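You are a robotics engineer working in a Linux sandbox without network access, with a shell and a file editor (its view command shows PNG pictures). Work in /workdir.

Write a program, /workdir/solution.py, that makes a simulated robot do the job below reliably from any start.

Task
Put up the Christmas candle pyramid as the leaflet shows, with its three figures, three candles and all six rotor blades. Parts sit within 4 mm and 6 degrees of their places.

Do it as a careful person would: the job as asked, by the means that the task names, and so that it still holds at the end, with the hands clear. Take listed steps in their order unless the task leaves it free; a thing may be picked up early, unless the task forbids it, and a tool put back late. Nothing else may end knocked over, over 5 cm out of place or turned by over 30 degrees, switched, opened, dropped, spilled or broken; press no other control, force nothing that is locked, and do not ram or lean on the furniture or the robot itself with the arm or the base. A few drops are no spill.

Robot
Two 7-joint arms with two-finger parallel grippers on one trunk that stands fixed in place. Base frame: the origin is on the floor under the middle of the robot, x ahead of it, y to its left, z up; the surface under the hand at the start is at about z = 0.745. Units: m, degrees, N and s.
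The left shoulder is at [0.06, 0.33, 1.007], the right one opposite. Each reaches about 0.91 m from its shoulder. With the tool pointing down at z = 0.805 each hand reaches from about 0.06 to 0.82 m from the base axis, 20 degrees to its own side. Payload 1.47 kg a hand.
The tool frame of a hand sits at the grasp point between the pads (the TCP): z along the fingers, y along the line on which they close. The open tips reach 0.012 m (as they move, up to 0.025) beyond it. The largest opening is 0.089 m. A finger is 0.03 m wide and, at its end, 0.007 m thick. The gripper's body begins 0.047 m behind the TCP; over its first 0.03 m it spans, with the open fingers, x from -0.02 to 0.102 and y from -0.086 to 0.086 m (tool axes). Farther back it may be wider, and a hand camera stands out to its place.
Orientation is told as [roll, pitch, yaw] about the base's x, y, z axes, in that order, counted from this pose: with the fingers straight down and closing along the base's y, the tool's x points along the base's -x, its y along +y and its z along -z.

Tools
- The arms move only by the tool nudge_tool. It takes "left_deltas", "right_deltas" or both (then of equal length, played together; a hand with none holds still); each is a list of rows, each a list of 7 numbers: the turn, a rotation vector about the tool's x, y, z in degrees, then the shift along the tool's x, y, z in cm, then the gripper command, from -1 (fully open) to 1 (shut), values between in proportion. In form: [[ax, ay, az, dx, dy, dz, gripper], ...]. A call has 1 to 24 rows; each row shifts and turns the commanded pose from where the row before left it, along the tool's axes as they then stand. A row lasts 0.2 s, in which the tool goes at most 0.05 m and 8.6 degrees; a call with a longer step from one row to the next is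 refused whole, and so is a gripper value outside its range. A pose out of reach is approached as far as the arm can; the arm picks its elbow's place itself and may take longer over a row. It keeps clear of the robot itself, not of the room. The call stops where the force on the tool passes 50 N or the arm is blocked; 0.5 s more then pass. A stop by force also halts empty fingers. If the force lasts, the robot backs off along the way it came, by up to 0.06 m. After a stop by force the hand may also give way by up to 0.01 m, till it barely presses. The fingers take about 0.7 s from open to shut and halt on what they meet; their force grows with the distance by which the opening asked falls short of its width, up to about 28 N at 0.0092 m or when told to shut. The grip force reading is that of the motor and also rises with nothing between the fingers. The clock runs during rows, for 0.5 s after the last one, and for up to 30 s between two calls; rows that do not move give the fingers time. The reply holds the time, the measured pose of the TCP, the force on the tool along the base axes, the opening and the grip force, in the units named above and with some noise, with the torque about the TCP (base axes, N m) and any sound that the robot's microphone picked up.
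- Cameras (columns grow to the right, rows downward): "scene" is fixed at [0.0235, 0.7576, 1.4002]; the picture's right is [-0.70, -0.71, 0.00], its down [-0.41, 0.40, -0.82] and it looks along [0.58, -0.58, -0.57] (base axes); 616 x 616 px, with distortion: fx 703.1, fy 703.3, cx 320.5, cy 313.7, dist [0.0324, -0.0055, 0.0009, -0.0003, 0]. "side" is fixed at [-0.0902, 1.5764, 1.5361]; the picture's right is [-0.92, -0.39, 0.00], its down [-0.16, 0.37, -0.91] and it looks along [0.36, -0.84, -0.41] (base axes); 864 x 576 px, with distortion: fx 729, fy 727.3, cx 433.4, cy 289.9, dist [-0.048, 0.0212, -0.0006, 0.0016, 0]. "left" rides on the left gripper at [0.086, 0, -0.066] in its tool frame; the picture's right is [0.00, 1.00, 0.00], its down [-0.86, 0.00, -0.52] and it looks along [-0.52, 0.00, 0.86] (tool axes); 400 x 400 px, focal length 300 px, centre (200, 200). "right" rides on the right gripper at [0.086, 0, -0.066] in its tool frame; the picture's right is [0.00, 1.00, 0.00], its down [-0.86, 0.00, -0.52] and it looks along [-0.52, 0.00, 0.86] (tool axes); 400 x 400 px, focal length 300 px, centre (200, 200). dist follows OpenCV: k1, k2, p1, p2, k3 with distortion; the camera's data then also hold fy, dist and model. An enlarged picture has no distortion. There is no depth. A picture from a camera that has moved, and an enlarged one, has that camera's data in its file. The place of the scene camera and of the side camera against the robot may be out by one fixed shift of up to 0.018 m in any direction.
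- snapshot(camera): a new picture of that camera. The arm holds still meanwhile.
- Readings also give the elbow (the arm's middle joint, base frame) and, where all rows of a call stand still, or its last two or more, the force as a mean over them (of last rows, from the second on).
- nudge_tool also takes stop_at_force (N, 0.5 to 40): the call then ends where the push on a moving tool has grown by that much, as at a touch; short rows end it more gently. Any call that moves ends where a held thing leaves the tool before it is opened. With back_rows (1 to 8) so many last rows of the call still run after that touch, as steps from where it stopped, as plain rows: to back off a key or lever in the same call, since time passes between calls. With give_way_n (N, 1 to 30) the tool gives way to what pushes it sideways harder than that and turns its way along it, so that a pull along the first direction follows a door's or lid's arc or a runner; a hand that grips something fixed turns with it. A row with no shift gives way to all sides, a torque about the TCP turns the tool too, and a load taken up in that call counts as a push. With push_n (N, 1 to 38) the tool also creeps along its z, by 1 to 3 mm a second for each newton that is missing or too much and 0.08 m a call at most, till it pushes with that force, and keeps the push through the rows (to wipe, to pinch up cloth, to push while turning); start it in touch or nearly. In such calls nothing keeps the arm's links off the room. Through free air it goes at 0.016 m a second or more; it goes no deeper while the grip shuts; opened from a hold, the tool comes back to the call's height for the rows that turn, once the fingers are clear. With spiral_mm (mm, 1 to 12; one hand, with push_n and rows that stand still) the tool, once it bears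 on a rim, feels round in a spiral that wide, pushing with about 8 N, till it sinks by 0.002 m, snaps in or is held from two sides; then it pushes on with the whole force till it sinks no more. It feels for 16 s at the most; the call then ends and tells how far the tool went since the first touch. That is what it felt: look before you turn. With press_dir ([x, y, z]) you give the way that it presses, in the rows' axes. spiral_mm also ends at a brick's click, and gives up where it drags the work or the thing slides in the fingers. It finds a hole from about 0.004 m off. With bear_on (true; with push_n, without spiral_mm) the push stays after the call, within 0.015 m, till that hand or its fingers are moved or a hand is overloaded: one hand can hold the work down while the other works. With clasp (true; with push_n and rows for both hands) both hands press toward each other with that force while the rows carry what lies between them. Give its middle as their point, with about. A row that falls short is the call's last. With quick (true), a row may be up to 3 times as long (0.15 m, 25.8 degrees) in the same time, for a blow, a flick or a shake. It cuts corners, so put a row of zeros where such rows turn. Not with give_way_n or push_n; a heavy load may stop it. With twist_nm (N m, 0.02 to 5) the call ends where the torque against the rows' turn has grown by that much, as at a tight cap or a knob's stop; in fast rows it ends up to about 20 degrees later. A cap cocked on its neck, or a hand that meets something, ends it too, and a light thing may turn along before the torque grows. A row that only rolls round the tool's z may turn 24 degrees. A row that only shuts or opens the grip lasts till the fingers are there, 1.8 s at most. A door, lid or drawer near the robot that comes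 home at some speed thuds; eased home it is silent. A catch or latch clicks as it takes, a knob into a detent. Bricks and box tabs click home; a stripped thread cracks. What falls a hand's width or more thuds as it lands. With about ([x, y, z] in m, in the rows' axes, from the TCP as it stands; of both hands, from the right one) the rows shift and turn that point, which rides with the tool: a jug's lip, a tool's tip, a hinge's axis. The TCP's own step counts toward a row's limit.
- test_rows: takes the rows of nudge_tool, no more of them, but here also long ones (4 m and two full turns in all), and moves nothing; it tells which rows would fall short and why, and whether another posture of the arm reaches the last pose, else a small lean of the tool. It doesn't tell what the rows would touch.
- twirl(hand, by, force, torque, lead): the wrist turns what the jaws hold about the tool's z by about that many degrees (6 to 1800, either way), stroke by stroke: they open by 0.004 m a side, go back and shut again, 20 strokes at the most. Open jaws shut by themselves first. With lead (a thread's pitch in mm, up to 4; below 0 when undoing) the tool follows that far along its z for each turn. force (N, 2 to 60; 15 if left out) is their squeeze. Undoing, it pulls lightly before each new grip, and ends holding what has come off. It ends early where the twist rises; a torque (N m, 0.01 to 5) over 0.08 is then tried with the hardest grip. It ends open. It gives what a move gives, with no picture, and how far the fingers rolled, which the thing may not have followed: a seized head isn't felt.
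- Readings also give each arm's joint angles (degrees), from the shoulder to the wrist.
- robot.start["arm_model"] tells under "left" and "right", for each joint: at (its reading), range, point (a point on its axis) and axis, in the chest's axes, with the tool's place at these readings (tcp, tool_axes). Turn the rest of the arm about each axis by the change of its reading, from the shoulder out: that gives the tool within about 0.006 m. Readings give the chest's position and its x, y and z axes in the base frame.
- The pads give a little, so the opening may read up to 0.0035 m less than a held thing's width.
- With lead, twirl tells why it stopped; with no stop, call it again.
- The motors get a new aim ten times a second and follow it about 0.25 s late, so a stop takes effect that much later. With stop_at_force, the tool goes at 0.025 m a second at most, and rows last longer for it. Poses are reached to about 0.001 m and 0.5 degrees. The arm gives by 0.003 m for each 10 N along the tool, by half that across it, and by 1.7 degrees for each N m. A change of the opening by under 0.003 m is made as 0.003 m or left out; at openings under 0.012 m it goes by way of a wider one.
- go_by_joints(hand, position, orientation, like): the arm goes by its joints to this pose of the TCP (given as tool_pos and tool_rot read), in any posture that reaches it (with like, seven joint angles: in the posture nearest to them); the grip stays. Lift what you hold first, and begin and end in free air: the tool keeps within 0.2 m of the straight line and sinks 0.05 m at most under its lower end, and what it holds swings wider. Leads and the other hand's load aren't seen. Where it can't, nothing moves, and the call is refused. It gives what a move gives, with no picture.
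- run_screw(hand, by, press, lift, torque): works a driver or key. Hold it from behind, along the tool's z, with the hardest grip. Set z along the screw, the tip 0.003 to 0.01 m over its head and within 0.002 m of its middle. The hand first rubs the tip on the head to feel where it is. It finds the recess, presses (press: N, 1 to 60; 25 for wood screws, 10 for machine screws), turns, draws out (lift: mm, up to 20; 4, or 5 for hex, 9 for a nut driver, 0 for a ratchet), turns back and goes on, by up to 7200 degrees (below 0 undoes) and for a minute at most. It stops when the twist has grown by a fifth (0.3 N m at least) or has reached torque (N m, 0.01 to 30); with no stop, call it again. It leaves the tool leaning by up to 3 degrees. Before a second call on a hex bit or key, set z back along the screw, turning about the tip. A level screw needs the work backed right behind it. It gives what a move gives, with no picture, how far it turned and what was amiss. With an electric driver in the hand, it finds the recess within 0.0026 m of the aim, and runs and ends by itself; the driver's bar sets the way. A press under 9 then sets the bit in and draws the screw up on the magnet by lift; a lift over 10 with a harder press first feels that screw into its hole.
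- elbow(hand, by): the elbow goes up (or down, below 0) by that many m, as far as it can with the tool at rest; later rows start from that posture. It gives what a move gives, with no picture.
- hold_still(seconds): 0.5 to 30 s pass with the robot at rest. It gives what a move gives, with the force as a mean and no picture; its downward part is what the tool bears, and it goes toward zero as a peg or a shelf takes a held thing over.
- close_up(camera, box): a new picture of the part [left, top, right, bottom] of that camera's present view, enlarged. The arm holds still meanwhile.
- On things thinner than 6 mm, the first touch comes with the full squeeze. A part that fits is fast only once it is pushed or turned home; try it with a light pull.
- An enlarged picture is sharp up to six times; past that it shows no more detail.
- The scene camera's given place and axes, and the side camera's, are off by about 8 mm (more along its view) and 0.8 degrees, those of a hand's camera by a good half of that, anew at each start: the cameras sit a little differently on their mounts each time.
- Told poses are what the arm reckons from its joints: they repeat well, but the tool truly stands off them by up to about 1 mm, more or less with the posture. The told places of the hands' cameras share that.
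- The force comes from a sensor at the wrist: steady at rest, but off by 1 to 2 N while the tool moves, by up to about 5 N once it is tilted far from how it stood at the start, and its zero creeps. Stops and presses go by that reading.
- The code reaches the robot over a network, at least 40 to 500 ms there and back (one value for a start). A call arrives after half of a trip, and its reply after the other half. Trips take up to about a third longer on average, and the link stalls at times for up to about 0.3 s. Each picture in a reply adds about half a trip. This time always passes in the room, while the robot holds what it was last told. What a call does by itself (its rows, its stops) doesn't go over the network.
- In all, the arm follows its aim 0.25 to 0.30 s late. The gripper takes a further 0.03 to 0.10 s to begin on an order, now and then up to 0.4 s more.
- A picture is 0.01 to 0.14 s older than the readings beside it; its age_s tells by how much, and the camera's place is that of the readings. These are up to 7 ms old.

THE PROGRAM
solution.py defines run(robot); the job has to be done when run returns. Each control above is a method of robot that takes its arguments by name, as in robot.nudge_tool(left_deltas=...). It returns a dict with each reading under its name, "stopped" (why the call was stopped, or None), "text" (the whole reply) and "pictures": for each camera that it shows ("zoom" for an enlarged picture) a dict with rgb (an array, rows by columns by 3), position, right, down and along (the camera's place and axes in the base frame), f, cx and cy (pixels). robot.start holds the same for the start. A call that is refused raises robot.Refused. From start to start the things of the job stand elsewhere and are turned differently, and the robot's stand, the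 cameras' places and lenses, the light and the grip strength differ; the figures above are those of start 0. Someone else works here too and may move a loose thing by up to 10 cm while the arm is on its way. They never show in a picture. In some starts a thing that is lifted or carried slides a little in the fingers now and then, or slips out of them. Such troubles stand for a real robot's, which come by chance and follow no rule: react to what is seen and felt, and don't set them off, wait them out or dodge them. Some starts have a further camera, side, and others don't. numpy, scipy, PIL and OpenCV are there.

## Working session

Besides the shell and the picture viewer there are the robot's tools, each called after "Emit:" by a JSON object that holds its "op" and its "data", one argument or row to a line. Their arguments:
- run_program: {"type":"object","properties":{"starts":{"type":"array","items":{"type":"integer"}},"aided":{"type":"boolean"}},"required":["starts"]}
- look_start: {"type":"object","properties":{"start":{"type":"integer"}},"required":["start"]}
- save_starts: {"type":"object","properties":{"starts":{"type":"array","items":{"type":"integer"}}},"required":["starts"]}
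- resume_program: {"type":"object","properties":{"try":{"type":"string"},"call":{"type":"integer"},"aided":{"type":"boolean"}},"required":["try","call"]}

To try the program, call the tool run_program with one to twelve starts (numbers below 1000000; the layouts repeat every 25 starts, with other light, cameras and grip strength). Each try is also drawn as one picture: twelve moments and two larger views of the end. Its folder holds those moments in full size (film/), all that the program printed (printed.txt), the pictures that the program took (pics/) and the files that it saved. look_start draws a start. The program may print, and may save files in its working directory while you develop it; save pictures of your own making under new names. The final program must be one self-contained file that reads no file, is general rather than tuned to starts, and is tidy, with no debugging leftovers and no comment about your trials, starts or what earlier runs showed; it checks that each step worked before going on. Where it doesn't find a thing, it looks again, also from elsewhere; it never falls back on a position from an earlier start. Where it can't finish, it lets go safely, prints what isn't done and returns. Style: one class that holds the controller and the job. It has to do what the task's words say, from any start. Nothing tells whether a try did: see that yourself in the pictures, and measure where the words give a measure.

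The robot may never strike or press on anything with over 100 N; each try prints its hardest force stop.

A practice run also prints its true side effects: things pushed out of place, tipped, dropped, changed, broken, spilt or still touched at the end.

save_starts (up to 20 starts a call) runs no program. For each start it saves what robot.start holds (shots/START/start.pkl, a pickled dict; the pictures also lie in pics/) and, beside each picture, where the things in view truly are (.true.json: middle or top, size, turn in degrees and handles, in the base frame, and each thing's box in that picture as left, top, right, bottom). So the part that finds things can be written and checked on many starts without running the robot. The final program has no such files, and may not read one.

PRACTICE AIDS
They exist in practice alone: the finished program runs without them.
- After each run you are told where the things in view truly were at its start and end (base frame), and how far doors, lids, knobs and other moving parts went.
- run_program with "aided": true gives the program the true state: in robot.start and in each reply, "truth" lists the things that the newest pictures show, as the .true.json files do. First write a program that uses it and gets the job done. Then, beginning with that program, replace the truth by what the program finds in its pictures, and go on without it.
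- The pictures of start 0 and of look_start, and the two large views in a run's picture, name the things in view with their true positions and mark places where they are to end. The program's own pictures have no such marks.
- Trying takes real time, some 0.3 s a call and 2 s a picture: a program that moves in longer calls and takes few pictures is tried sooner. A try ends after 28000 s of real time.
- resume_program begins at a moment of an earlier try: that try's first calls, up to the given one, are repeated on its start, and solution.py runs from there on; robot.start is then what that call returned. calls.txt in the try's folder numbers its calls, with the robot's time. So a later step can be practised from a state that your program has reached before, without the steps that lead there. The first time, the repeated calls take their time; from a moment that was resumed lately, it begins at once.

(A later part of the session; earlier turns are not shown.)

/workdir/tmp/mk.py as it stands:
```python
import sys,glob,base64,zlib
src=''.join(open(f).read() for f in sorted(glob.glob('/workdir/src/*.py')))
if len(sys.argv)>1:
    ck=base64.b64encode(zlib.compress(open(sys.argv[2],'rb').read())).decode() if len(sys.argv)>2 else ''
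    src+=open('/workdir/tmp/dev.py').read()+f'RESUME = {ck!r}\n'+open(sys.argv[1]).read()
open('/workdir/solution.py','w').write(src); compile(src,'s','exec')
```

View /workdir/tmp/a.png

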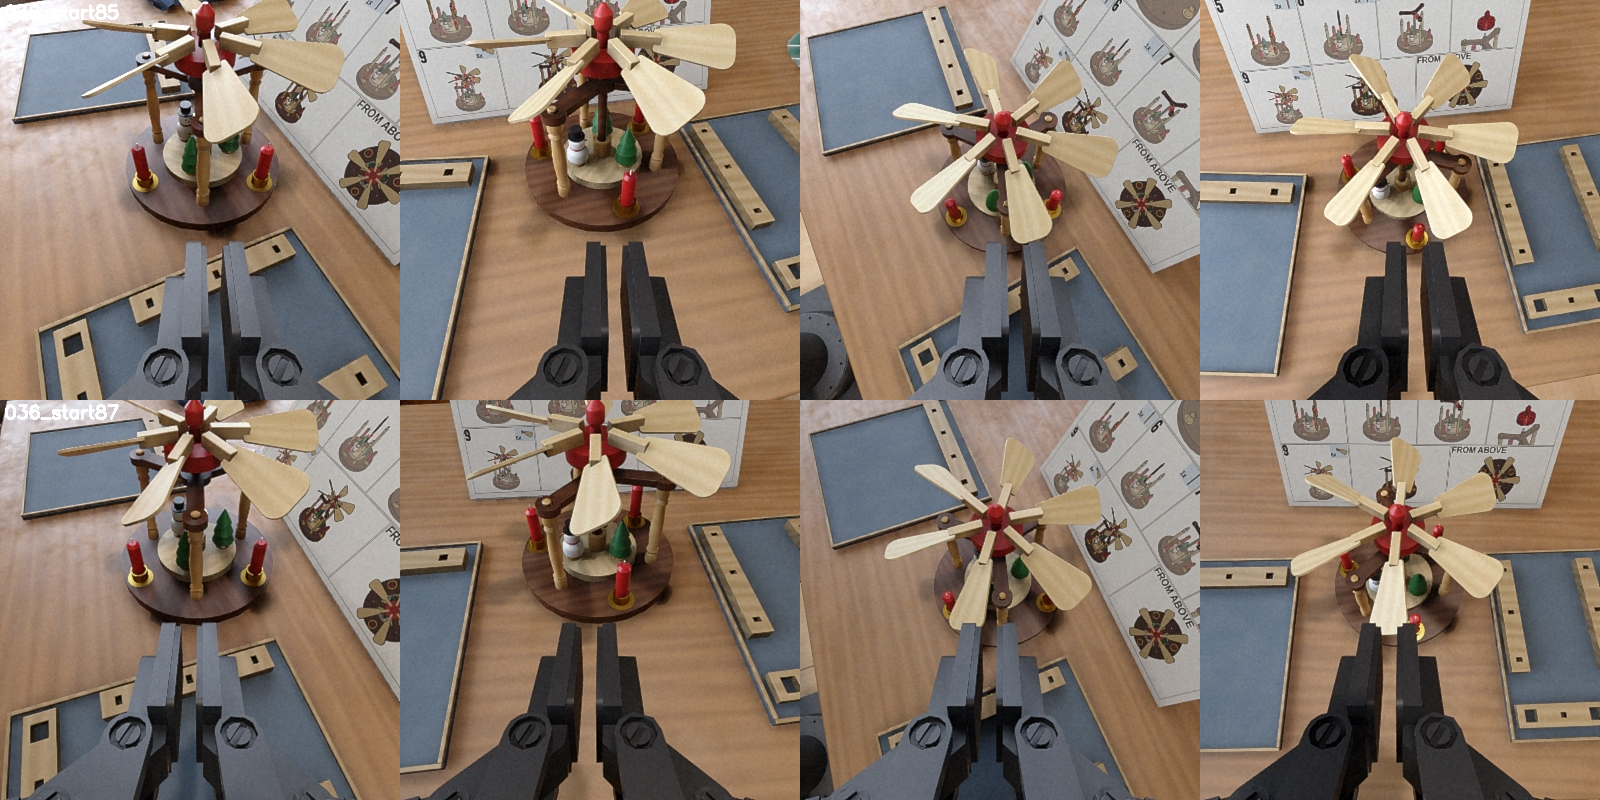

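```bash
cd /workdir; cat src/a_geo.py
```

```text
"""Puts up the candle pyramid in the leaflet's order, guided by the two hand cameras."""
from contextlib import suppress
from itertools import product
from types import SimpleNamespace as Record

import cv2
import numpy as np
from scipy.spatial.transform import Rotation

MM = 1e-3
UP = np.array([0.0, 0.0, 1.0])
TABLE = 0.745
HANDS = ("left", "right")


# ---------------------------------------------------------------- poses (4 x 4 matrices)

def shift(x=0.0, y=0.0, z=0.0):
    pose = np.eye(4)
    pose[:3, 3] = x, y, z
    return pose


def turn(axis, degrees):
    pose = np.eye(4)
    pose[:3, :3] = Rotation.from_rotvec(np.radians(degrees) * np.eye(3)["xyz".index(axis)]).as_matrix()
    return pose


def screw(step):
    """The pose made of a shift (first three numbers) and a rotation vector (last three)."""
    pose = shift(*step[:3])
    pose[:3, :3] = Rotation.from_rotvec(step[3:]).as_matrix()
    return pose


def spun(point, degrees):
    """A turn about the upright through a point."""
    return shift(*point) @ turn("z", degrees) @ shift(*-point)


def inverse(pose):
    return np.linalg.inv(pose)


def apply(pose, points):
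    return points @ np.swapaxes(pose[..., :3, :3], -1, -2) + (
        pose[:3, 3] if pose.ndim == 2 else pose[..., None, :3, 3])


def norm(vectors):
    return np.linalg.norm(vectors, axis=-1)


def unit(vectors):
    return vectors / np.maximum(norm(vectors), 1e-12)[..., None]


def angle_between(a, b):
    return np.degrees(np.arccos(np.clip(np.sum(unit(a) * unit(b), -1), -1, 1)))


def heading(vector):
    return np.degrees(np.arctan2(vector[..., 1], vector[..., 0]))


def polar(radius, degrees):
    return radius * np.array([np.cos(np.radians(degrees)), np.sin(np.radians(degrees)), 0.0])


# ---------------------------------------------------------------- solids (given in mm)

def distance_field(outline):
    """Signed distance to a plane polygon, as a function of two coordinate arrays."""
    cell = max(0.06 * MM, float(np.ptp(outline, axis=0).max()) / 700)
    low = outline.min(0) - 12 * MM
    size = np.ceil((outline.max(0) + 12 * MM - low) / cell).astype(int)
    inside = np.zeros(size[::-1], np.uint8)
    cv2.fillPoly(inside, [np.round((outline - low) / cell * 16).astype(np.int32)], 1, shift=4)
    field = np.float16(cell * (cv2.distanceTransform(1 - inside, cv2.DIST_L2, 5)
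                               - np.maximum(cv2.distanceTransform(inside, cv2.DIST_L2, 5) - 1, 0)))

    def distance(a, b):
        i, j = (a - low[0]) / cell, (b - low[1]) / cell
        near_i, near_j = np.clip(i, 0, size[0] - 1), np.clip(j, 0, size[1] - 1)
        return (field[(near_j + 0.5).astype(int), (near_i + 0.5).astype(int)]
                + cell * np.maximum(np.abs(i - near_i), np.abs(j - near_j)))
    return distance


def along(a, b, spacing):
    count = max(1, int(round(norm(b - a) / spacing)))
    return a + (b - a) * ((np.arange(count) + 0.5) / count)[:, None]


def edge_rows(points, tangent, face_a, face_b):
    """Edge samples: place, direction and the two faces' normals (zero for a sharp edge)."""
    rows = np.stack(np.broadcast_arrays(points, tangent, face_a, face_b), -2).reshape(-1, 4, 3).copy()
    rows[angle_between(rows[:, 2], rows[:, 3]) > 32, 2:] = 0
    return rows


def lathe(profile, colour, pose=np.eye(4), spacing=MM):
    """A turned solid; its profile of (radius, height) runs from the axis round the outside back to it."""
    profile = np.array(profile, float) * MM
    field = distance_field(np.vstack([profile, profile[::-1] * [-1, 1]]))
    ways = unit(np.diff(profile, axis=0))
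    normals = ways[:, ::-1] * [1, -1]

    def sweep(flat, angles):
        flat = np.reshape(flat, (-1, 1, 2))
        return np.stack(np.broadcast_arrays(flat[..., 0] * np.cos(angles), flat[..., 0] * np.sin(angles),
                                            flat[..., 1]), -1)

    def ring(radius, gap):
        return np.linspace(0, 2 * np.pi, max(8, int(2 * np.pi * radius / gap)), endpoint=False)

    edges, skin, meridians = [], [], np.radians(np.arange(0, 360, 6.0))
    for i, (a, b) in enumerate(zip(profile, profile[1:])):
        if i:
            angles = ring(a[0], spacing)
            edges.append(edge_rows(sweep(a, angles), sweep([1, 0], angles + np.pi / 2),
                                   sweep(normals[i - 1], angles), sweep(normals[i], angles)))
        if abs(normals[i, 0]) > 0.1:
            edges.append(edge_rows(sweep(along(a, b, spacing), meridians), sweep(ways[i], meridians),
                                   sweep(normals[i], meridians - np.radians(3)),
                                   sweep(normals[i], meridians + np.radians(3))))
        skin += [sweep(p, ring(p[0], 2 * spacing))[0] for p in np.vstack([a, along(a, b, 2 * spacing)])]
    return solid(edges, skin, lambda p: field(np.hypot(p[..., 0], p[..., 1]), p[..., 2]), colour, pose)


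def prism(outline, low, high, colour, pose=np.eye(4), spacing=MM):
    """A counter-clockwise outline, drawn out along z."""
    field = distance_field(np.array(outline, float) * MM)
    corners = np.pad(np.array(outline, float) * MM, ((0, 0), (0, 1)))
    low, high = low * MM, high * MM
    ways = unit(np.roll(corners, -1, 0) - corners)
    normals = np.cross(ways, UP)
    edges, skin = [], []
    for i, (a, b) in enumerate(zip(corners, np.roll(corners, -1, 0))):
        for z, face in ((low, -UP), (high, UP)):
            edges.append(edge_rows(along(a, b, spacing) + z * UP, ways[i], normals[i], face))
        edges.append(edge_rows(along(a + low * UP, a + high * UP, spacing), UP, normals[i - 1], normals[i]))
        skin += [np.vstack([a, along(a, b, 2 * spacing)]) + z * UP
                 for z in np.linspace(low, high, 2 + int((high - low) / (2.5 * spacing)))]
    x, y = np.meshgrid(*[np.arange(a, b, 2 * spacing) for a, b in zip(corners.min(0)[:2], corners.max(0))])
    x, y = x[field(x, y) < 0], y[field(x, y) < 0]
    skin += [np.stack([x, y, np.full_like(x, z)], -1) for z in (low, high)]

    def distance(p):
        flat, tall = field(p[..., 0], p[..., 1]), np.maximum(low - p[..., 2], p[..., 2] - high)
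        return np.hypot(np.maximum(flat, 0), np.maximum(tall, 0)) + np.minimum(np.maximum(flat, tall), 0)
    return solid(edges, skin, distance, colour, pose)


def solid(edges, skin, distance, colour, pose):
    edges, back = np.vstack(edges) @ pose[:3, :3].T, inverse(pose)
    edges[:, 0] += pose[:3, 3]
    return Record(edges=edges, skin=apply(pose, np.vstack(skin)), colour=colour,
                  distance=lambda p: distance(apply(back, p)))


def rounded(corners, radii):
    """An outline with its corners rounded off."""
    corners, outline = np.array(corners, float), []
    for a, b, c, radius in zip(np.roll(corners, 1, 0), corners, np.roll(corners, -1, 0), radii):
        back, on = unit(a - b), unit(c - b)
        half = np.radians(angle_between(back, on)) / 2
        middle = b + unit(back + on) * radius / np.sin(half)
        first = heading(b + back * radius / np.tan(half) - middle)
        outline += [middle + polar(radius, first + step)[:2]
                    for step in np.linspace(0, 180 - 2 * np.degrees(half), 6)] if radius else [b]
    return outline


def box(x0, x1, y0, y1):
    return [(x0, y0), (x1, y0), (x1, y1), (x0, y1)]


def body(solids, holes=()):
    """Solids joined into one rigid body, less its holes."""
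    def distance(p):
        depth = np.min([s.distance(p) for s in solids], 0)
        return np.max([depth] + [-h.distance(p) for h in holes], 0)

    edges = np.vstack([s.edges for s in (*solids, *holes)])
    skin = np.vstack([s.skin for s in solids])
    colours = np.concatenate([[s.colour] * len(s.skin) for s in solids])
    bare = np.abs(distance(skin)) < 0.3 * MM
    middle = (skin.min(0) + skin.max(0)) / 2
    return Record(edges=edges[np.abs(distance(edges[:, 0])) < 0.3 * MM], skin=skin[bare], colours=colours[bare],
                  distance=distance, middle=middle, half=skin.max(0) - middle, radius=norm(skin - middle).max())


def thinned(points, cell):
    return points[np.unique(np.round(points / cell), axis=0, return_index=True)[1]]


# ---------------------------------------------------------------- pictures

def project(view, points):
    local = apply(inverse(view.pose), points)
    return view.f * local[..., :2] / np.maximum(local[..., 2:], 1e-3) + view.centre


def sample(image, pixels):
    """Interpolated image values at an array of (column, row)."""
    flat = pixels.reshape(-1, 2).astype(np.float32)
    grid = np.resize(flat, (-(-len(flat) // 1024), 1024, 2))
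    values = cv2.remap(image, grid, None, cv2.INTER_LINEAR, borderMode=cv2.BORDER_REPLICATE)
    return values.reshape(-1, *image.shape[2:])[:len(flat)].reshape(pixels.shape[:-1] + image.shape[2:])


def framed(view, pixels, margin=2):
    return np.all((pixels > margin) & (pixels < np.array(view.rgb.shape[1::-1]) - 1 - margin), -1)


def hidden(points, eye, bodies):
    """Which points the (shape, pose) bodies hide from the eye."""
    covered = np.zeros(len(points), bool)
    for shape, pose in bodies:
        start, end = apply(inverse(pose), points), apply(inverse(pose), eye)
        way = unit(end - start)
        nearest = np.sum((shape.middle - start) * way, 1)
        chord = np.sqrt(np.maximum(shape.radius ** 2 - norm(start + nearest[:, None] * way - shape.middle) ** 2, 0))
        gone, last = np.maximum(nearest - chord, 0.8 * MM), np.minimum(nearest + chord, norm(end - start))
        live = np.flatnonzero(~covered & (gone < last))
        while len(live):
            depth = shape.distance(start[live] + gone[live, None] * way[live])
            covered[live] = depth < -0.1 * MM
            gone[live] += np.maximum(depth, 0.8 * MM)
            live = live[~covered[live] & (gone[live] < last[live])]
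    return covered


def visible_edges(view, shape, pose, others, most):
    """Points and directions of the edges of a body that the view should show."""
    eye = view.pose[:3, 3]
    sight = apply(inverse(pose), eye) - shape.edges[:, 0]
    edges = shape.edges[np.sum(shape.edges[:, 2] * sight, 1) * np.sum(shape.edges[:, 3] * sight, 1) <= 0]
    points, ways = apply(pose, edges[:, 0]), edges[:, 1] @ pose[:3, :3].T
    # Edges that run away from the camera are foreshortened, and thinned out to match.
    luck = np.random.default_rng(0).random(len(points))
    keep = np.flatnonzero(framed(view, project(view, points))
                          & (luck < 1.2 * norm(np.cross(ways, unit(eye - points)))))
    keep = keep[np.linspace(0, len(keep) - 1, min(len(keep), most)).astype(int)]
    keep = keep[~hidden(points[keep], eye, [(shape, pose), *view.hand, *view.load, *others])]
    return points[keep], ways[keep]


def edge_strength(view, pixels, normals, reach):
    """How clearly an edge runs through each pixel offset along each normal (0 to 1)."""
    offsets = np.arange(-reach - 1, reach + 1.01, 0.5)
    lines = pixels[:, None] + offsets[:, None] * normals[:, None]
    aside = (normals[:, ::-1] * [1.5, -1.5])[:, None]
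    left, middle, right = (sample(view.tone, lines + k * aside) for k in (-1, 0, 1))
    across = norm((left + middle + right)[:, 4:] - (left + middle + right)[:, :-4]) / 3
    strength = np.maximum(across - norm(left - right)[:, 2:-2], 0)
    around = cv2.dilate(across, np.ones((1, 5), np.uint8))
    clear = strength ** 2 / (strength ** 2 + 0.05 ** 2)
    return clear * (across / np.maximum(around, 1e-6)) ** 12 * framed(view, lines[:, 2:-2], 0)


def fit(sights, pose, spread, frame=None, others=(), search=True):
    """Moves a rigid group until its edges lie on those in the pictures.

    sights lists (view, shape, the shape's pose in the group). spread tells how far the group may be
    off, along and about the axes of frame (mm, degrees). Returns the pose and the share of its edges
    that the pictures confirm.
    """
    if frame is None and sights:
        frame = shift(*apply(pose @ sights[0][2], sights[0][1].middle))
    scale = np.r_[np.multiply(spread[:3], MM), np.radians(spread[3:])]
    start, total, support, count = pose, np.zeros(6), 0.0, 0
    for stage, widths in enumerate(((2.5, 1.8, 1.3), (1.8, 1.3, 1.0, 0.8), (1.0, 0.8, 0.8))):
        slopes, tables = [], []
        for view, shape, offset in sights:
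            points, ways = visible_edges(view, shape, pose @ offset, others, 500)
            if len(points):
                pixels = project(view, points)
                normals = unit(project(view, points + 1e-4 * ways) - pixels)[:, ::-1] * [1, -1]
                moved = [apply(frame @ screw(step) @ inverse(frame), points) for step in np.diag(scale) / 100]
                slopes.append(np.stack([np.sum((project(view, p) - pixels) * normals, 1) for p in moved], 1) * 100)
                tables.append((view, pixels, normals))
        count = sum(map(len, slopes))
        if count < 25:
            return start, 0.0
        slope = np.vstack(slopes)
        reach = int(np.clip(2 * np.percentile(norm(slope), 80), 6, 90)) if search and not stage else 6
        table = np.vstack([edge_strength(*entry, reach) for entry in tables])
        offsets = np.arange(-reach, reach + 0.01, 0.5)
        step = best_guess(table, slope, reach) if search and not stage else np.zeros(6)
        for width in np.repeat(widths, 2):
            pull = table * np.exp(-0.5 * ((offsets - (slope @ step)[:, None]) / width) ** 2)
            mass = pull.sum(1)
            weighted = slope.T * (mass / (mass + 0.5) / (12 * width ** 2))
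            step = np.linalg.solve(weighted @ slope + np.eye(6),
                                   weighted @ (pull @ offsets / np.maximum(mass, 1e-9)) - total)
        total += step
        pose = frame @ screw(step * scale) @ inverse(frame) @ pose
        support = (table * (np.abs(offsets - (slope @ step)[:, None]) < 1.1)).max(1).mean()
    return pose, support * min(1.0, count / 80)


def best_guess(table, slope, reach):
    """A random search, coarse to fine, for the step that puts most edges on strong ones."""
    luck = np.random.default_rng(0)
    some = np.linspace(0, len(table) - 1, min(len(table), 220)).astype(int)
    table, slope = table[some], slope[some]
    best = np.zeros((1, 6))
    axes, gains = np.linalg.svd(slope / np.sqrt(len(slope)), full_matrices=False)[:0:-1]
    for width in np.geomspace(max(reach / 9, 1.5), 1.2, 5):
        size = 2 * int(width * 1.5) + 1
        smooth = cv2.GaussianBlur(cv2.dilate(table, np.ones((1, size), np.uint8)), (0, 0), width * 1.4, sigmaY=0.01)
        smooth = np.pad(smooth, ((0, 0), (1, 1)))
        scatter = 1.0 if len(best) == 1 else np.minimum(0.6, 1.2 * width / (gains + 1e-9))
        noise = luck.normal(size=(4000, 6)) * scatter
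        steps = np.vstack([best, best[luck.integers(len(best), size=len(noise))] + noise @ axes])
        columns = np.clip(2 * (steps @ slope.T + reach) + 1.5, 0, smooth.shape[1] - 1).astype(int)
        score = smooth[np.arange(len(smooth)), columns].mean(1) - 0.006 * np.sum(steps ** 2, 1)
        best = steps[np.argsort(-score)[:25]]
    return best[0]
```

```bash
cd /workdir; cat src/c_arm.py src/d_find.py
```

```text
# ---------------------------------------------------------------- arms and hands

TOOL_DOWN = np.diag([-1.0, 1.0, -1.0, 1.0])
WIDEST = 88.8 * MM
NARROW = 6 * MM
CAMERA = shift(0.086, 0, -0.066) @ turn("y", -31.1) @ turn("z", 90)
FINGER = body([prism(rounded(box(-14.66, 14.66, -38.3, -1), [2.83] * 4), 0.09, 2.5, "black"),
               prism(rounded(box(-16.08, 16.08, -39.73, 0), [0, 0, 3.68, 3.68]), 2, 7, "black"),
               prism(rounded(box(-8, 8, -50, -6.52), [0, 0, 7.9, 7.9]), 6, 14, "black")])
FINGER_POINTS = thinned(np.vstack([FINGER.edges[:, 0], thinned(FINGER.skin, 6 * MM)]), 3 * MM)
# Balls (x, y, z, radius in mm, tool axes) round the gripper's body, its rear box and its camera.
HAND_BALLS = MM * np.array(
    [(x, y, -54, 9) for x in (-14, 23) for y in range(-40, 41, 16)]
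    + [(4, y, -72, 27) for y in (-25, 0, 25)] + [(2, y, -100, 35) for y in (-17, 17)]
    + [(0, y, -130, 38) for y in (-10, 10)] + [(0, 0, -165, 45), (0, 0, -205, 48), (0, 0, -250, 50)]
    + [(-43, y, z, 17) for y in (-7, 7) for z in (-91, -108)]
    + [(92, 0, -81, 22), (70, 0, -100, 10), (52, 0, -112, 12)])


def tip_depth(gap):
    """How far the fingertips reach beyond the TCP at this opening."""
    return np.sqrt(0.055 ** 2 - (gap / 2 - 0.009) ** 2) - 0.0299


def finger_poses(gap):
    return [turn("z", side) @ shift(0, -gap / 2, tip_depth(gap)) @ turn("x", 90) for side in (0, 180)]


def hand_balls(gap):
    """Balls round the hand without its fingers."""
    root = np.array([0, gap / 2 + 0.011, tip_depth(gap) - 0.045, 0.011])
    knuckle = np.array([0, 0.049 + 0.43 * gap * (1.15 - 2.2 * gap), -0.044 - 3.0 * gap ** 2, 0.009])
    links = np.linspace(root, knuckle, 4)
    return np.vstack([HAND_BALLS, links, links * [1, -1, 1, 1]])


def hand_bodies(tool, gap):
    """The fingers and the rest of a hand, as (shape, pose) bodies that hide things."""
    balls = hand_balls(gap)
    rest = Record(distance=lambda p: np.min(norm(p[:, None] - balls[:, :3]) - balls[:, 3], 1),
                  middle=-0.15 * UP, radius=0.16)
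    return [(FINGER, tool @ pose) for pose in finger_poses(gap)] + [(rest, tool)]


def whole_hand(gap):
    """Dots on the fingers, and balls with a margin round the rest of the hand."""
    return np.vstack([dots(apply(pose, FINGER_POINTS)) for pose in finger_poses(gap)]
                     + [hand_balls(gap) + [0, 0, 0, 2 * MM]])


def hand_sketch(gap):
    """A few dots on the fingertips and a few balls on the body: the parts that mostly are in the way."""
    corners = MM * np.array([(x, y, z) for x, y in ((-15, -1.1), (0, 0), (15, -1.1)) for z in (0.1, 7)])
    balls = hand_balls(gap) + [0, 0, 0, 2 * MM]
    return np.vstack([dots(apply(pose, corners)) for pose in finger_poses(gap)]
                     + [balls[balls[:, 3] > 16 * MM], balls[-8::4], balls[-5::4]])


def leaning(azimuth, pitch):
    """The tool pointing down and, by pitch, toward azimuth, which is also the camera's side."""
    return turn("z", azimuth) @ turn("y", -pitch) @ turn("x", 180)


def arm_chain(start, hand):
    model = start["arm_model"][hand]
    chest, tool = shift(*start["chest position"]), shift(*model["tcp"])
    chest[:3, :3], tool[:3, :3] = np.transpose(start["chest axes"]), np.transpose(model["tool_axes"])
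    limits = np.radians(model["range"]) + np.radians([6, -6])
    limits[1, 0], limits[3] = np.radians(-60), np.radians([38, 165])
    return Record(rest=np.radians(model["at"]), low=limits[:, 0], high=limits[:, 1], tool=chest @ tool,
                  points=apply(chest, np.array(model["point"])), axes=unit(np.array(model["axis"])) @ chest[:3, :3].T)


def forward(arm, joints):
    """Tool poses, and the joints' places and axes, for rows of joint angles."""
    frame = np.tile(np.eye(4), (len(joints), 1, 1))
    places, axes = [], []
    for point, axis, angles in zip(arm.points, arm.axes, (joints - arm.rest).T[..., None, None]):
        places.append(frame[:, :3, :3] @ point + frame[:, :3, 3])
        axes.append(frame[:, :3, :3] @ axis)
        cross = np.cross(np.eye(3), axis)
        rotation = np.eye(3) + np.sin(angles) * cross + (1 - np.cos(angles)) * cross @ cross
        frame[:, :3, :3] = frame[:, :3, :3] @ rotation
        frame[:, :3, 3] = places[-1] - frame[:, :3, :3] @ point
    return frame @ arm.tool, np.stack(places, 1), np.stack(axes, 1)


def first_guess(arm, poses):
    """Elbow-up joint angles that point the arm at the poses and turn the hand their way."""
    joints = np.tile(np.radians([0, 15, 0, 105, 0, 50, 0]), (len(poses), 1))
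    wrists = poses[:, :3, 3] - 0.25 * poses[:, :3, 2]
    joints[:, 0] = np.radians(heading(wrists - arm.points[0])) * arm.axes[0, 2]
    tools, _, axes = forward(arm, joints)
    change = np.swapaxes(tools[:, :3, :3], 1, 2) @ poses[:, :3, :3]
    twist = np.arctan2(change[:, 1, 0] - change[:, 0, 1], change[:, 0, 0] + change[:, 1, 1])
    joints[:, 6] = twist * np.sum(axes[:, 6] * tools[:, :3, 2], 1)
    return joints


def solve(arm, poses, seeds=None):
    """Joint angles for the poses, and how awkward each posture is (infinite where none is found)."""
    poses = np.reshape(poses, (-1, 4, 4))
    joints = first_guess(arm, poses) if seeds is None else np.array(np.broadcast_to(seeds, (len(poses), 7)))
    strain, freedom = np.full(len(poses), np.inf), np.array([1, 1, 0.35, 1, 1, 1, 1])
    live = np.flatnonzero(norm(poses[:, :3, 3] - 0.247 * poses[:, :3, 2] - arm.points[0]) < 0.72)
    for damping in np.geomspace(3e-3, 1e-5, 24):
        if not len(live):
            break
        tools, places, axes = forward(arm, joints[live])
        twist = Rotation.from_matrix(poses[live, :3, :3] @ np.swapaxes(tools[:, :3, :3], 1, 2)).as_rotvec()
        error = np.hstack([poses[live, :3, 3] - tools[:, :3, 3], 0.25 * twist])
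        slopes = np.dstack([np.cross(axes, tools[:, None, :3, 3] - places), 0.25 * axes]) * freedom[:, None]
        square = np.swapaxes(slopes, 1, 2) @ slopes
        there = norm(error) < 0.3 * MM
        room = np.minimum(joints[live] - arm.low, arm.high - joints[live])[there]
        strain[live[there]] = (np.sum(np.exp(-room / 0.15), 1) + 0.25 * np.sum(joints[live[there]][:, [2, 4]] ** 2, 1)
                               + 0.01 / np.sqrt(np.linalg.eigvalsh(square[there])[:, 0] + 1e-6))
        step = (slopes @ np.linalg.solve(square + damping * np.eye(6), error[..., None]))[~there, :, 0] * freedom
        live = live[~there]
        step *= 0.5 / np.maximum(np.abs(step).max(1, keepdims=True), 0.5)
        joints[live] = np.clip(joints[live] + step, arm.low, arm.high)
    return joints, strain


def link_balls(arm, joints):
    """Balls round the forearm and upper arm, for rows of joint angles."""
    _, places, axes = forward(arm, joints)
    shoulder, elbow, wrist = places[:, 0], places[:, 3], places[:, 4]
    back = axes[:, 4] * np.sign(np.sum(axes[:, 4] * (elbow - wrist), 1))[:, None]
    middles = [wrist + back * gone for gone in np.linspace(0, 0.3, 6)]
    middles += [elbow + (shoulder - elbow) * share for share in (0, 0.25, 0.5)]
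    return np.pad(np.stack(middles, 1), ((0, 0), (0, 0), (0, 1)), constant_values=0.065)


def carried(poses, balls):
    """Balls given in a frame, at each of that frame's poses."""
    middles = apply(poses, balls[..., :3])
    return np.concatenate([middles, np.broadcast_to(balls[..., 3:], middles.shape[:-1] + (1,))], -1)


def dots(points, radius=0.0):
    return np.pad(points, ((0, 0), (0, 1)), constant_values=radius)


def clearance(balls, things, horizon=0.03, table=True):
    """For each row of balls, the least gap to the table and to the things, up to horizon."""
    gaps = np.minimum(balls[..., 2] - balls[..., 3] - (TABLE if table else -np.inf), horizon)
    low = (balls[..., :3] - balls[..., 3:]).reshape(-1, 3).min(0, initial=np.inf)
    high = (balls[..., :3] + balls[..., 3:]).reshape(-1, 3).max(0, initial=-np.inf)
    for thing in things:
        middle, extent = apply(thing.pose, thing.shape.middle), np.abs(thing.pose[:3, :3]) @ thing.shape.half + horizon
        if np.any((middle + extent < low) | (middle - extent > high)):
            continue
        near = norm(balls[..., :3] - middle) - balls[..., 3] - thing.shape.radius < gaps
        local = apply(inverse(thing.pose), balls[near][:, :3])
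        rough = norm(np.maximum(np.abs(local - thing.shape.middle) - thing.shape.half, 0)) - balls[near][:, 3]
        close = rough < gaps[near]
        rough[close] = thing.shape.distance(local[close]) - balls[near][close, 3]
        gaps[near] = np.minimum(gaps[near], rough)
    return gaps.min(-1)


def mount_error(sights):
    """The displacement of the fingers as a hand camera sees them, and how well it is confirmed."""
    error, _ = max((fit(sights, shift(0, 0, depth * MM), (3, 3, 5, 0.5, 0.5, 0.5), CAMERA)
                    for depth in (0, -6, 6, -12, 12)), key=lambda result: result[1])
    error, _ = fit(sights, error, (2, 2, 3, 0.7, 0.7, 0.7), CAMERA)
    return fit(sights, error, (2, 2, 3, 1, 1, 1), CAMERA, search=False)


# ---------------------------------------------------------------- finding things

# Ranges of (redness, yellowness, brightness) against the table's wood, in logarithmic units.
COLOURS = {
    "pale": [(-0.25, -0.055), (-0.12, 0.35), (-0.7, 9)], "dark": [(0.065, 0.25), (-0.25, 0.05), (-9, -0.1)],
    "red": [(0.2, 9), (-9, 0.15), (-9, 9)], "green": [(-9, -0.35), (-0.04, 0.3), (-9, 9)],
    "blue": [(-0.2, 0.0), (-0.55, -0.25), (-9, 0.1)], "white": [(-0.07, 0.03), (-0.25, -0.12), (0.05, 9)],
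    "black": [(-0.12, 0.03), (-0.35, -0.12), (-9, 0.1)], "brass": [(-9, 0.1), (0.25, 9), (-9, 9)],
    "steel": [(-0.2, 0.1), (-0.4, 0.1), (-9, 9)]}
SIGHT_LINES = np.array([polar(np.sqrt(1 - z * z), 137.508 * i) + z * UP
                        for i, z in enumerate(np.linspace(-0.99, 0.99, 120))])
PROBES = 128
FIXTURES = ("plinth", "frame tray", "blade tray", "leaflet")
KIT = dict.fromkeys(FIXTURES, 1) | {"turntable": 1, "hub": 1, "yoke": 1, "blade": 6, "candle": 3, "fir": 2,
                                    "snowman": 1, "pillar": 3, "shaft": 1}
RODS = ("candle", "pillar", "shaft")
FIGURES = ("snowman", "fir")
# The merit from which a find counts as sure; small and pale things show less of themselves.
SURE = dict.fromkeys(KIT, 0.14) | {"yoke": 0.12, "candle": 0.09, "fir": 0.1, "snowman": 0.09, "pillar": 0.06,
                                   "shaft": 0.125}
# The share of its edges that pictures must confirm for a thing to be there.
SEEN = 0.42
# The trays' racks: what they can hold, and where.
RACKS = [("frame tray", ("pillar", "shaft"), [shift(0.1003, y, 0.007) for y in np.linspace(-0.09, 0.09, 4)]),
         ("blade tray", ("candle", *FIGURES), [shift(-0.104, y, 0.0065) for y in np.linspace(-0.1035, 0.1035, 6)]),
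         ("blade tray", ("blade",), [shift(x, y, 0.0207) @ turn("z", -90) @ turn("y", 3) @ turn("x", -3)
                                     for x, y in product((-0.034, 0.032, 0.098), (-0.014, 0.108))])]
# Turns after which a thing looks much the same, but is the other way round.
TWINS = {kind: shift(0, 0, 2 * height * MM) @ turn("x", 180)
         for kind, height in (("blade", 5.2), ("candle", 27), ("shaft", 56))}


def make_view(rgb, pose, f, centre, tool, gap):
    """A picture with its camera, and the fingers and their load that hide part of it."""
    tone = cv2.GaussianBlur(np.log(rgb.astype(np.float32) + 25), (0, 0), 0.7)
    return Record(rgb=rgb, tone=tone, pose=pose, f=f, centre=centre, tool=tool, gap=gap, load=[],
                  hand=[(FINGER, tool @ side) for side in finger_poses(gap)])


def tints(view):
    red, green, blue = np.moveaxis(view.tone, -1, 0)
    return np.dstack([red - green - 0.65 * (green - blue), green - blue, (red + green + blue) / 3])


def table_tint(views):
    """The colour of the table's wood as a camera renders it."""
    values = np.vstack([tints(view)[::3, ::3].reshape(-1, 3) for view in views])
    return np.median(values[(np.abs(values[:, 0] - 0.07) < 0.1) & (np.abs(values[:, 1] - 0.27) < 0.17)], 0)


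def blank(mask, view, points):
    """Clears the part of a mask that the points enclose."""
    points = points[apply(inverse(view.pose), points)[:, 2] > 0.01]
    if len(points):
        cv2.fillConvexPoly(mask, cv2.convexHull(project(view, points).astype(np.int32)), 0)


def study(view, wood):
    """Gives a view its maps: colours, edges by direction (coarse to fine), and what the hand leaves free."""
    tint = tints(view) - wood
    colours = [np.exp(-0.5 * np.sum(((tint - np.clip(tint, *np.transpose(ranges))) / [0.025, 0.05, 0.15]) ** 2, -1))
               for ranges in COLOURS.values()]
    right, down = (cv2.Sobel(view.tone, cv2.CV_32F, *order) / 4 for order in ((1, 0), (0, 1)))
    slopes = [norm(right * np.sin(angle) - down * np.cos(angle)) for angle in np.arange(8) * np.pi / 8]
    peak = cv2.dilate(np.max(slopes, 0), np.ones((3, 3), np.uint8)) + 1e-6
    edges = []
    for across, lengthwise in zip(slopes, np.roll(slopes, 4, 0)):
        strength = np.maximum(across - 1.5 * lengthwise, 0) ** 2
        edges.append((strength / (strength + 0.06 ** 2) * (across / peak) ** 3).astype(np.float32))
    levels = []
    for width in (4, 2, 1):
        wide = [cv2.GaussianBlur(cv2.dilate(e, np.ones((2 * width - 1,) * 2, np.uint8)), (0, 0), 0.6 * width)
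                for e in edges]
        levels.append([e - 0.6 * cv2.GaussianBlur(e, (0, 0), 3 + 3 * width) for e in wide])
    free = np.ones(view.rgb.shape[:2], np.uint8)
    knuckles = hand_balls(view.gap)[len(HAND_BALLS):].reshape(2, -1, 4)
    for (_, pose), balls in zip(view.hand, knuckles[::-1]):
        rims = (balls[:, None, :3] + 1.4 * balls[:, None, 3:] * SIGHT_LINES).reshape(-1, 3)
        for points in (apply(pose, FINGER_POINTS), apply(view.tool, rims)):
            blank(free, view, points)
    for shape, pose in view.load:
        blank(free, view, apply(pose, shape.skin))
    free = cv2.erode(free, np.ones((7, 7), np.uint8), borderValue=0)
    view.maps = Record(colours=np.float16(colours), edges=np.float16(levels), free=free)


def explain(view, thing):
    """Takes the edges and the face of a known thing out of the search for others."""
    if thing.kind == "leaflet":
        blank(view.maps.free, view, apply(thing.pose, thing.shape.edges[:, 0]))
    points, ways = visible_edges(view, thing.shape, thing.pose, (), 3000)
    pixels = project(view, points)
    bins = heading(project(view, points + MM * ways) - pixels) / 22.5
    height, width = view.maps.free.shape
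    for direction in range(8):
        x, y = np.round(pixels[np.abs((bins - direction + 4) % 8 - 4) < 1.4]).astype(int).T
        away = np.ones((height, width), np.uint8)
        away[y, x] = 0
        away = cv2.distanceTransform(away, cv2.DIST_L2, 3) - (3 if "tray" in thing.kind else 0)
        for level, reach in zip(view.maps.edges, (5, 3.5, 2.5)):
            level[direction][away < reach] = 0
    for colour in set(thing.shape.colours):
        pixels = project(view, apply(thing.pose, thing.shape.skin[thing.shape.colours == colour]))
        x, y = np.round(pixels[framed(view, pixels)]).astype(int).T
        face = np.zeros((height, width), np.uint8)
        face[y, x] = 1
        chances = view.maps.colours[list(COLOURS).index(colour)]
        np.minimum(chances, 1 - 0.65 * cv2.dilate(face, np.ones((7, 7), np.uint8)), chances, casting="unsafe")


def main_colour(shape):
    names, counts = np.unique(shape.colours, return_counts=True)
    return names[np.argmax(counts)]


def probes(shape, lines):
    """Test points for each sight line: just outside the outline, on the faces, and on the edges (in pairs)."""
    if not hasattr(shape, "probes"):
        shape.probes = np.full((len(SIGHT_LINES), 4, PROBES, 3), np.nan, np.float32)
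        shape.labels = np.full((len(SIGHT_LINES), 2, PROBES), list(COLOURS).index(main_colour(shape)))
    luck, alone = np.random.default_rng(0), [(shape, np.eye(4))]
    for line in np.unique(lines[np.isnan(shape.probes[lines, 0, 0, 0])]):
        way = SIGHT_LINES[line]
        eye, edges = shape.middle + 2 * way, shape.edges
        weight = norm(np.cross(edges[:, 1], way)) * ((edges[:, 2] @ way) * (edges[:, 3] @ way) <= 0)
        edges = edges[luck.choice(len(edges), 3 * PROBES, p=weight / weight.sum())]
        halo = edges[:, 0] + unit(np.cross(edges[:, 1], way)) * luck.choice([-5 * MM, 5 * MM], (len(edges), 1))
        halo = halo[~hidden(halo - 2 * shape.radius * unit(eye - halo), eye, alone)]
        edges = edges[~hidden(edges[:, 0], eye, alone)]
        faces = luck.choice(len(shape.skin), 6 * PROBES)
        faces = faces[luck.random(len(faces)) < shape.distance(shape.skin[faces] + 1.5 * MM * way) / (1.5 * MM) + 0.02]
        faces = np.resize(faces[~hidden(shape.skin[faces], eye, alone)], PROBES)
        shape.probes[line] = [np.resize(points, (PROBES, 3))
                              for points in (halo, shape.skin[faces], edges[:, 0], edges[:, 0] + MM * edges[:, 1])]
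        shape.labels[line, 1] = [list(COLOURS).index(colour) for colour in shape.colours[faces]]
    return shape.probes, shape.labels


def likeness(shape, poses, views, level):
    """How well the views show the shape at each of the poses, by its outline and its colours."""
    count = PROBES >> (2 - level)
    sums, seen = np.zeros((2, len(poses), 3))
    middles = apply(poses, shape.middle[None])[:, 0]
    for view in views:
        sights, (height, width) = view.pose[:3, 3] - middles, view.maps.free.shape
        shown = np.flatnonzero(framed(view, project(view, middles), -view.f * shape.radius / norm(sights)[:, None]))
        for batch in np.array_split(shown, len(shown) // 3000 + 1):
            lines = np.argmax(np.sum(poses[batch, :3, :3] * sights[batch, :, None], 1) @ SIGHT_LINES.T, 1)
            points, labels = probes(shape, lines)
            points = apply(np.float32(inverse(view.pose) @ poses[batch]),
                           points[lines, :, :count].reshape(-1, 4 * count, 3))
            scale = float(view.f) / np.maximum(points[..., 2], MM)
            x, y = (np.reshape(points[..., i] * scale + float(view.centre[i]), (-1, 4, count)) for i in (0, 1))
            way = (np.arctan2(y[:, 3] - y[:, 2], x[:, 3] - x[:, 2]) * (8 / np.pi) + 8.5).astype(np.int32) & 7
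            spot = (np.clip(y[:, :3] + 0.5, 0, height - 1).astype(np.int32) * width
                    + np.clip(x[:, :3] + 0.5, 0, width - 1).astype(np.int32))
            free = view.maps.free.take(spot)
            values = np.hstack([view.maps.colours.take(labels[lines, :, :count] * (height * width) + spot[:, :2]),
                                view.maps.edges[level].take(way[:, None] * (height * width) + spot[:, 2:])])
            sums[batch] += np.mean(np.float32(values) * free, 2)
            seen[batch] += np.mean(free, 2)
    halo, colour, edge = (sums / (seen + [0.01, 0.25, 0.25])).T
    return (edge + 0.06) * (colour + 0.25) * (1 - 0.7 * halo)


def region(centre, reach, ceiling=0.035, fallen=False):
    """Where to search: how far from a centre, how high above the table, and whether things may lie any way."""
    return Record(centre=centre, reach=reach, ceiling=ceiling, fallen=fallen)


def resting_turns(kind, count, fallen, luck):
    """Random ways in which a thing of that kind may stand or lie."""
    roll, pitch, lies = np.zeros(count), np.zeros(count), luck.random(count) < 0.6
    if kind == "blade":
        roll[lies] = luck.choice([-32, -32, -32, 148, 58, -122], lies.sum()) + luck.normal(0, 12, lies.sum())
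        pitch[lies] = luck.uniform(-8, 14, lies.sum())
    elif kind in FIGURES:
        pitch[lies] = luck.uniform(60, 115, lies.sum())
    elif kind in RODS:
        pitch[lies] = luck.normal(90, 6, lies.sum())
    elif kind not in FIXTURES:
        pitch[lies] = (135 if kind == "hub" else 25) * luck.random(lies.sum()) ** 3
    poses = np.tile(np.eye(4), (count, 1, 1))
    angles = np.c_[roll, pitch, luck.uniform(0, 360, count)]
    poses[:, :3, :3] = Rotation.from_euler("xyz", angles, degrees=True).as_matrix()
    if fallen and kind not in FIXTURES:
        poses[::2, :3, :3] = Rotation.from_quat(luck.normal(size=(len(poses[::2]), 4))).as_matrix()
    return poses


def plausibility(kind, poses):
    """A factor that marks down the tilts at which a thing seldom comes to rest."""
    tilt = angle_between(poses[..., :3, 2], UP)
    if kind == "blade":
        return np.where(tilt < 100, 1.0, 0.8)
    lying = (kind in FIGURES + RODS) & (tilt > 58) & (tilt < 120)
    return np.where((tilt < 9) | lying, 1.0, 0.65)


def lowest(shape, poses):
    """How far above the table the shape's lowest point is at each pose."""
    if not hasattr(shape, "hull"):
        shape.hull = shape.skin[np.unique(np.argmax(shape.skin @ np.vstack([SIGHT_LINES, -UP]).T, 0))]
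    return (poses[..., 2, :3] @ shape.hull.T).min(-1) + poses[..., 2, 3] - TABLE


def first_poses(kind, views, count, where, luck):
    """Resting poses that put a point of the thing on a pixel of its colour, near an edge."""
    shape, poses = SHAPES[kind], resting_turns(kind, count, where.fallen, luck)
    colour = main_colour(shape)
    weights = []
    for view in views:
        chance = np.float32(view.maps.colours[list(COLOURS).index(colour)]) ** 3
        # A patch far larger than the thing gets no more guesses than a patch of its size.
        size = int(4 * shape.radius * view.f / (view.pose[2, 3] - TABLE))
        weights.append(chance * view.maps.free * np.clip(np.float32(view.maps.edges[0]).max(0), 0.01, 0.3)
                       / (0.05 + cv2.blur(chance, (size, size))))
    weights = np.array(weights, float) + 1e-9
    index, y, x = np.unravel_index(luck.choice(weights.size, count, p=weights.ravel() / weights.sum()), weights.shape)
    heights = where.ceiling * luck.random(count) ** (1.5 if where.fallen else 3)
    poses[:, 2, 3] = (kind not in FIXTURES) * heights - lowest(shape, poses)
    points = apply(poses, luck.choice(shape.skin[shape.colours == colour], (count, 1)))[:, 0]
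    for i, view in enumerate(views):
        mine, eye = index == i, view.pose[:3, 3]
        rays = np.c_[(np.c_[x[mine], y[mine]] - view.centre) / view.f, np.ones(mine.sum())] @ view.pose[:3, :3].T
        poses[mine, :3, 3] += eye + rays * (points[mine, 2:] - eye[2]) / np.minimum(rays[:, 2:], -0.05) - points[mine]
    return poses


def candidates(kind, views, where, luck):
    """The likeliest poses of things of one kind in a region, bred from random guesses."""
    shape = SHAPES[kind]
    poses = first_poses(kind, views, 120000 if where.fallen else 30000, where, luck)
    tilts = 0.0 if kind in FIXTURES else 1.0
    for scatter, level, kept, brood in ((8, 0, 400, 16), (5, 0, 200, 24), (3.5, 0, 120, 30), (2.5, 1, 80, 40),
                                        (1.8, 1, 50, 50), (1.2, 1, 40, 60), (0.8, 2, 30, 60), (0, 2, 30, 0)):
        middles = apply(poses, shape.middle[None])[:, 0]
        lift = lowest(shape, poses)
        ahead = (norm(middles[:, :2]) > 0.36) & (middles[:, :2] @ unit(where.centre[:2]) > 0.22)
        near = np.flatnonzero(ahead & (norm((middles - where.centre)[:, :2]) < where.reach)
                              & (lift > -4 * MM) & (lift < where.ceiling))
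        poses, middles = poses[near], middles[near]
        scores = likeness(shape, poses, views, level) * plausibility(kind, poses)
        order = np.argsort(-scores)[:40 * kept]
        niches = np.c_[middles[order, :2] / (8 * MM + 0.1 * shape.radius), 1.6 * poses[order, :3, 2]]
        if kind == "blade" or kind in FIXTURES:
            niches = np.c_[niches, 1.6 * poses[order, :2, 0]]
        best = order[np.sort(np.unique(np.round(niches), axis=0, return_index=True)[1])[:kept]]
        if not brood or not len(best):
            return poses[best]
        parents, pivots = np.repeat(poses[best], brood, 0), np.repeat(middles[best], brood, 0)
        steps = luck.normal(0, scatter * MM, (len(parents), 6)) * luck.uniform(0.3, 1.2, (len(parents), 1))
        steps *= [1, 1, 0.2 + 0.6 * tilts, tilts, tilts, 1]
        turns = Rotation.from_rotvec(steps[:, 3:] * 1.5 / shape.radius).as_matrix()
        parents[:, :3, :3] = turns @ parents[:, :3, :3]
        parents[:, :3, 3] = (turns @ (parents[:, :3, 3] - pivots)[..., None])[..., 0] + pivots + steps[:, :3]
        poses = np.vstack([poses[best], parents])


def overlap(shape, pose, things):
    """The share of a shape's surface that lies on or inside other things."""
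    points = apply(pose, shape.skin[::len(shape.skin) // 300 + 1])
    return np.mean(clearance(dots(points)[:, None], things, 0.01, table=False) < 1.0 * MM)


def appraise(kind, pose, views, known):
    """The thing that the views show near a guessed pose, with the merit of the find."""
    shape, tilts = SHAPES[kind], 0.2 if kind in FIXTURES else 4
    sights = [(view, shape, np.eye(4)) for view in views
              if framed(view, project(view, apply(pose, shape.middle)), -view.f * shape.radius / 0.4)]
    pose, support = fit(sights, pose, (2, 2, 3, tilts, tilts, 3),
                        others=[(thing.shape, thing.pose) for thing in known if thing.kind not in FIXTURES])
    merit = support * likeness(shape, pose[None], views, 2)[0] * plausibility(kind, pose)
    return Record(kind=kind, shape=shape, pose=pose, merit=merit, parent=None, seat=None, slack=SLACK,
                  failures=0, moves=0, spins=0, presses=0)


def detect(kind, views, where, known, count, luck):
    """About count things of one kind that the views show apart from the known ones, the clearest first."""
    shape, found, tried = SHAPES[kind], [], []
    for pose in candidates(kind, views, where, luck):
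        if len(tried) < 3 + 2 * count and overlap(shape, pose, known + tried) < 0.45:
            tried.append(appraise(kind, pose, views, known))
    tried.sort(key=lambda thing: -thing.merit)
    if kind in TWINS:
        tried += [appraise(kind, thing.pose @ TWINS[kind], views, known) for thing in tried[:count + 1]]
    for thing in sorted(tried, key=lambda thing: -thing.merit):
        borne = clearance(dots(apply(thing.pose, shape.skin)), known) < 12 * MM or lowest(shape, thing.pose) < 0.035
        if borne and overlap(shape, thing.pose, known + found) < 0.45 and lowest(shape, thing.pose) > -5 * MM:
            found.append(thing)
    return found


def in_racks(wanted, views, known):
    """Things of the wanted kinds that the views show in the racks of the known trays, the clearest first."""
    found = []
    for (holder, kinds, places), tray_seen in product(RACKS, known):
        if tray_seen.kind != holder:
            continue
        for kind, place in product([kind for kind in kinds if kind in wanted], places):
            thing = appraise(kind, tray_seen.pose @ place, views, known)
            off = inverse(tray_seen.pose @ place) @ thing.pose
            if thing.merit > 0.6 * SURE[kind] and norm(off[:3, 3]) < 6 * MM and angle_between(off[:3, 2], UP) < 8:
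                found.append(thing)
    return sorted(found, key=lambda thing: -thing.merit)
```

```bash
cd /workdir; python3 tmp/mk.py; wc solution.py; grep -n "truth\|open(\|pickle\|TRACE\|import " solution.py; grep -n "print(" solution.py; python3 -m pyflakes solution.py 2>&1 | head; python3 - <<'E'
import ast,re
s=open('/workdir/solution.py').read(); t=ast.parse(s)
names=[n.name for n in ast.walk(t) if isinstance(n,ast.FunctionDef)]+[x.id for n in t.body if isinstance(n,ast.Assign) for x in n.targets if isinstance(x,ast.Name)]
print([n for n in names if len(re.findall(r'\b'+n+r'\b',s))<2])
print([n.name for n in t.body if isinstance(n,ast.ClassDef)])
E
md5sum solution.py; cp solution.py tmp/final_036.py
```

```text
  2227  14711 122148 solution.py
2:from contextlib import suppress
3:from itertools import product
4:from types import SimpleNamespace as Record
6:import cv2
7:import numpy as np
8:from scipy.spatial.transform import Rotation
2196:                print(f"Setback: {setback}.")
2223:            print("Not done: " + ", ".join(undone) if undone else "The pyramid is up.")
python3.13: No module named pyflakes
['__init__']
['Setback', 'PyramidBuilder']
ca4a71afbb13be9a08c71f4675e4a745  solution.py
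```

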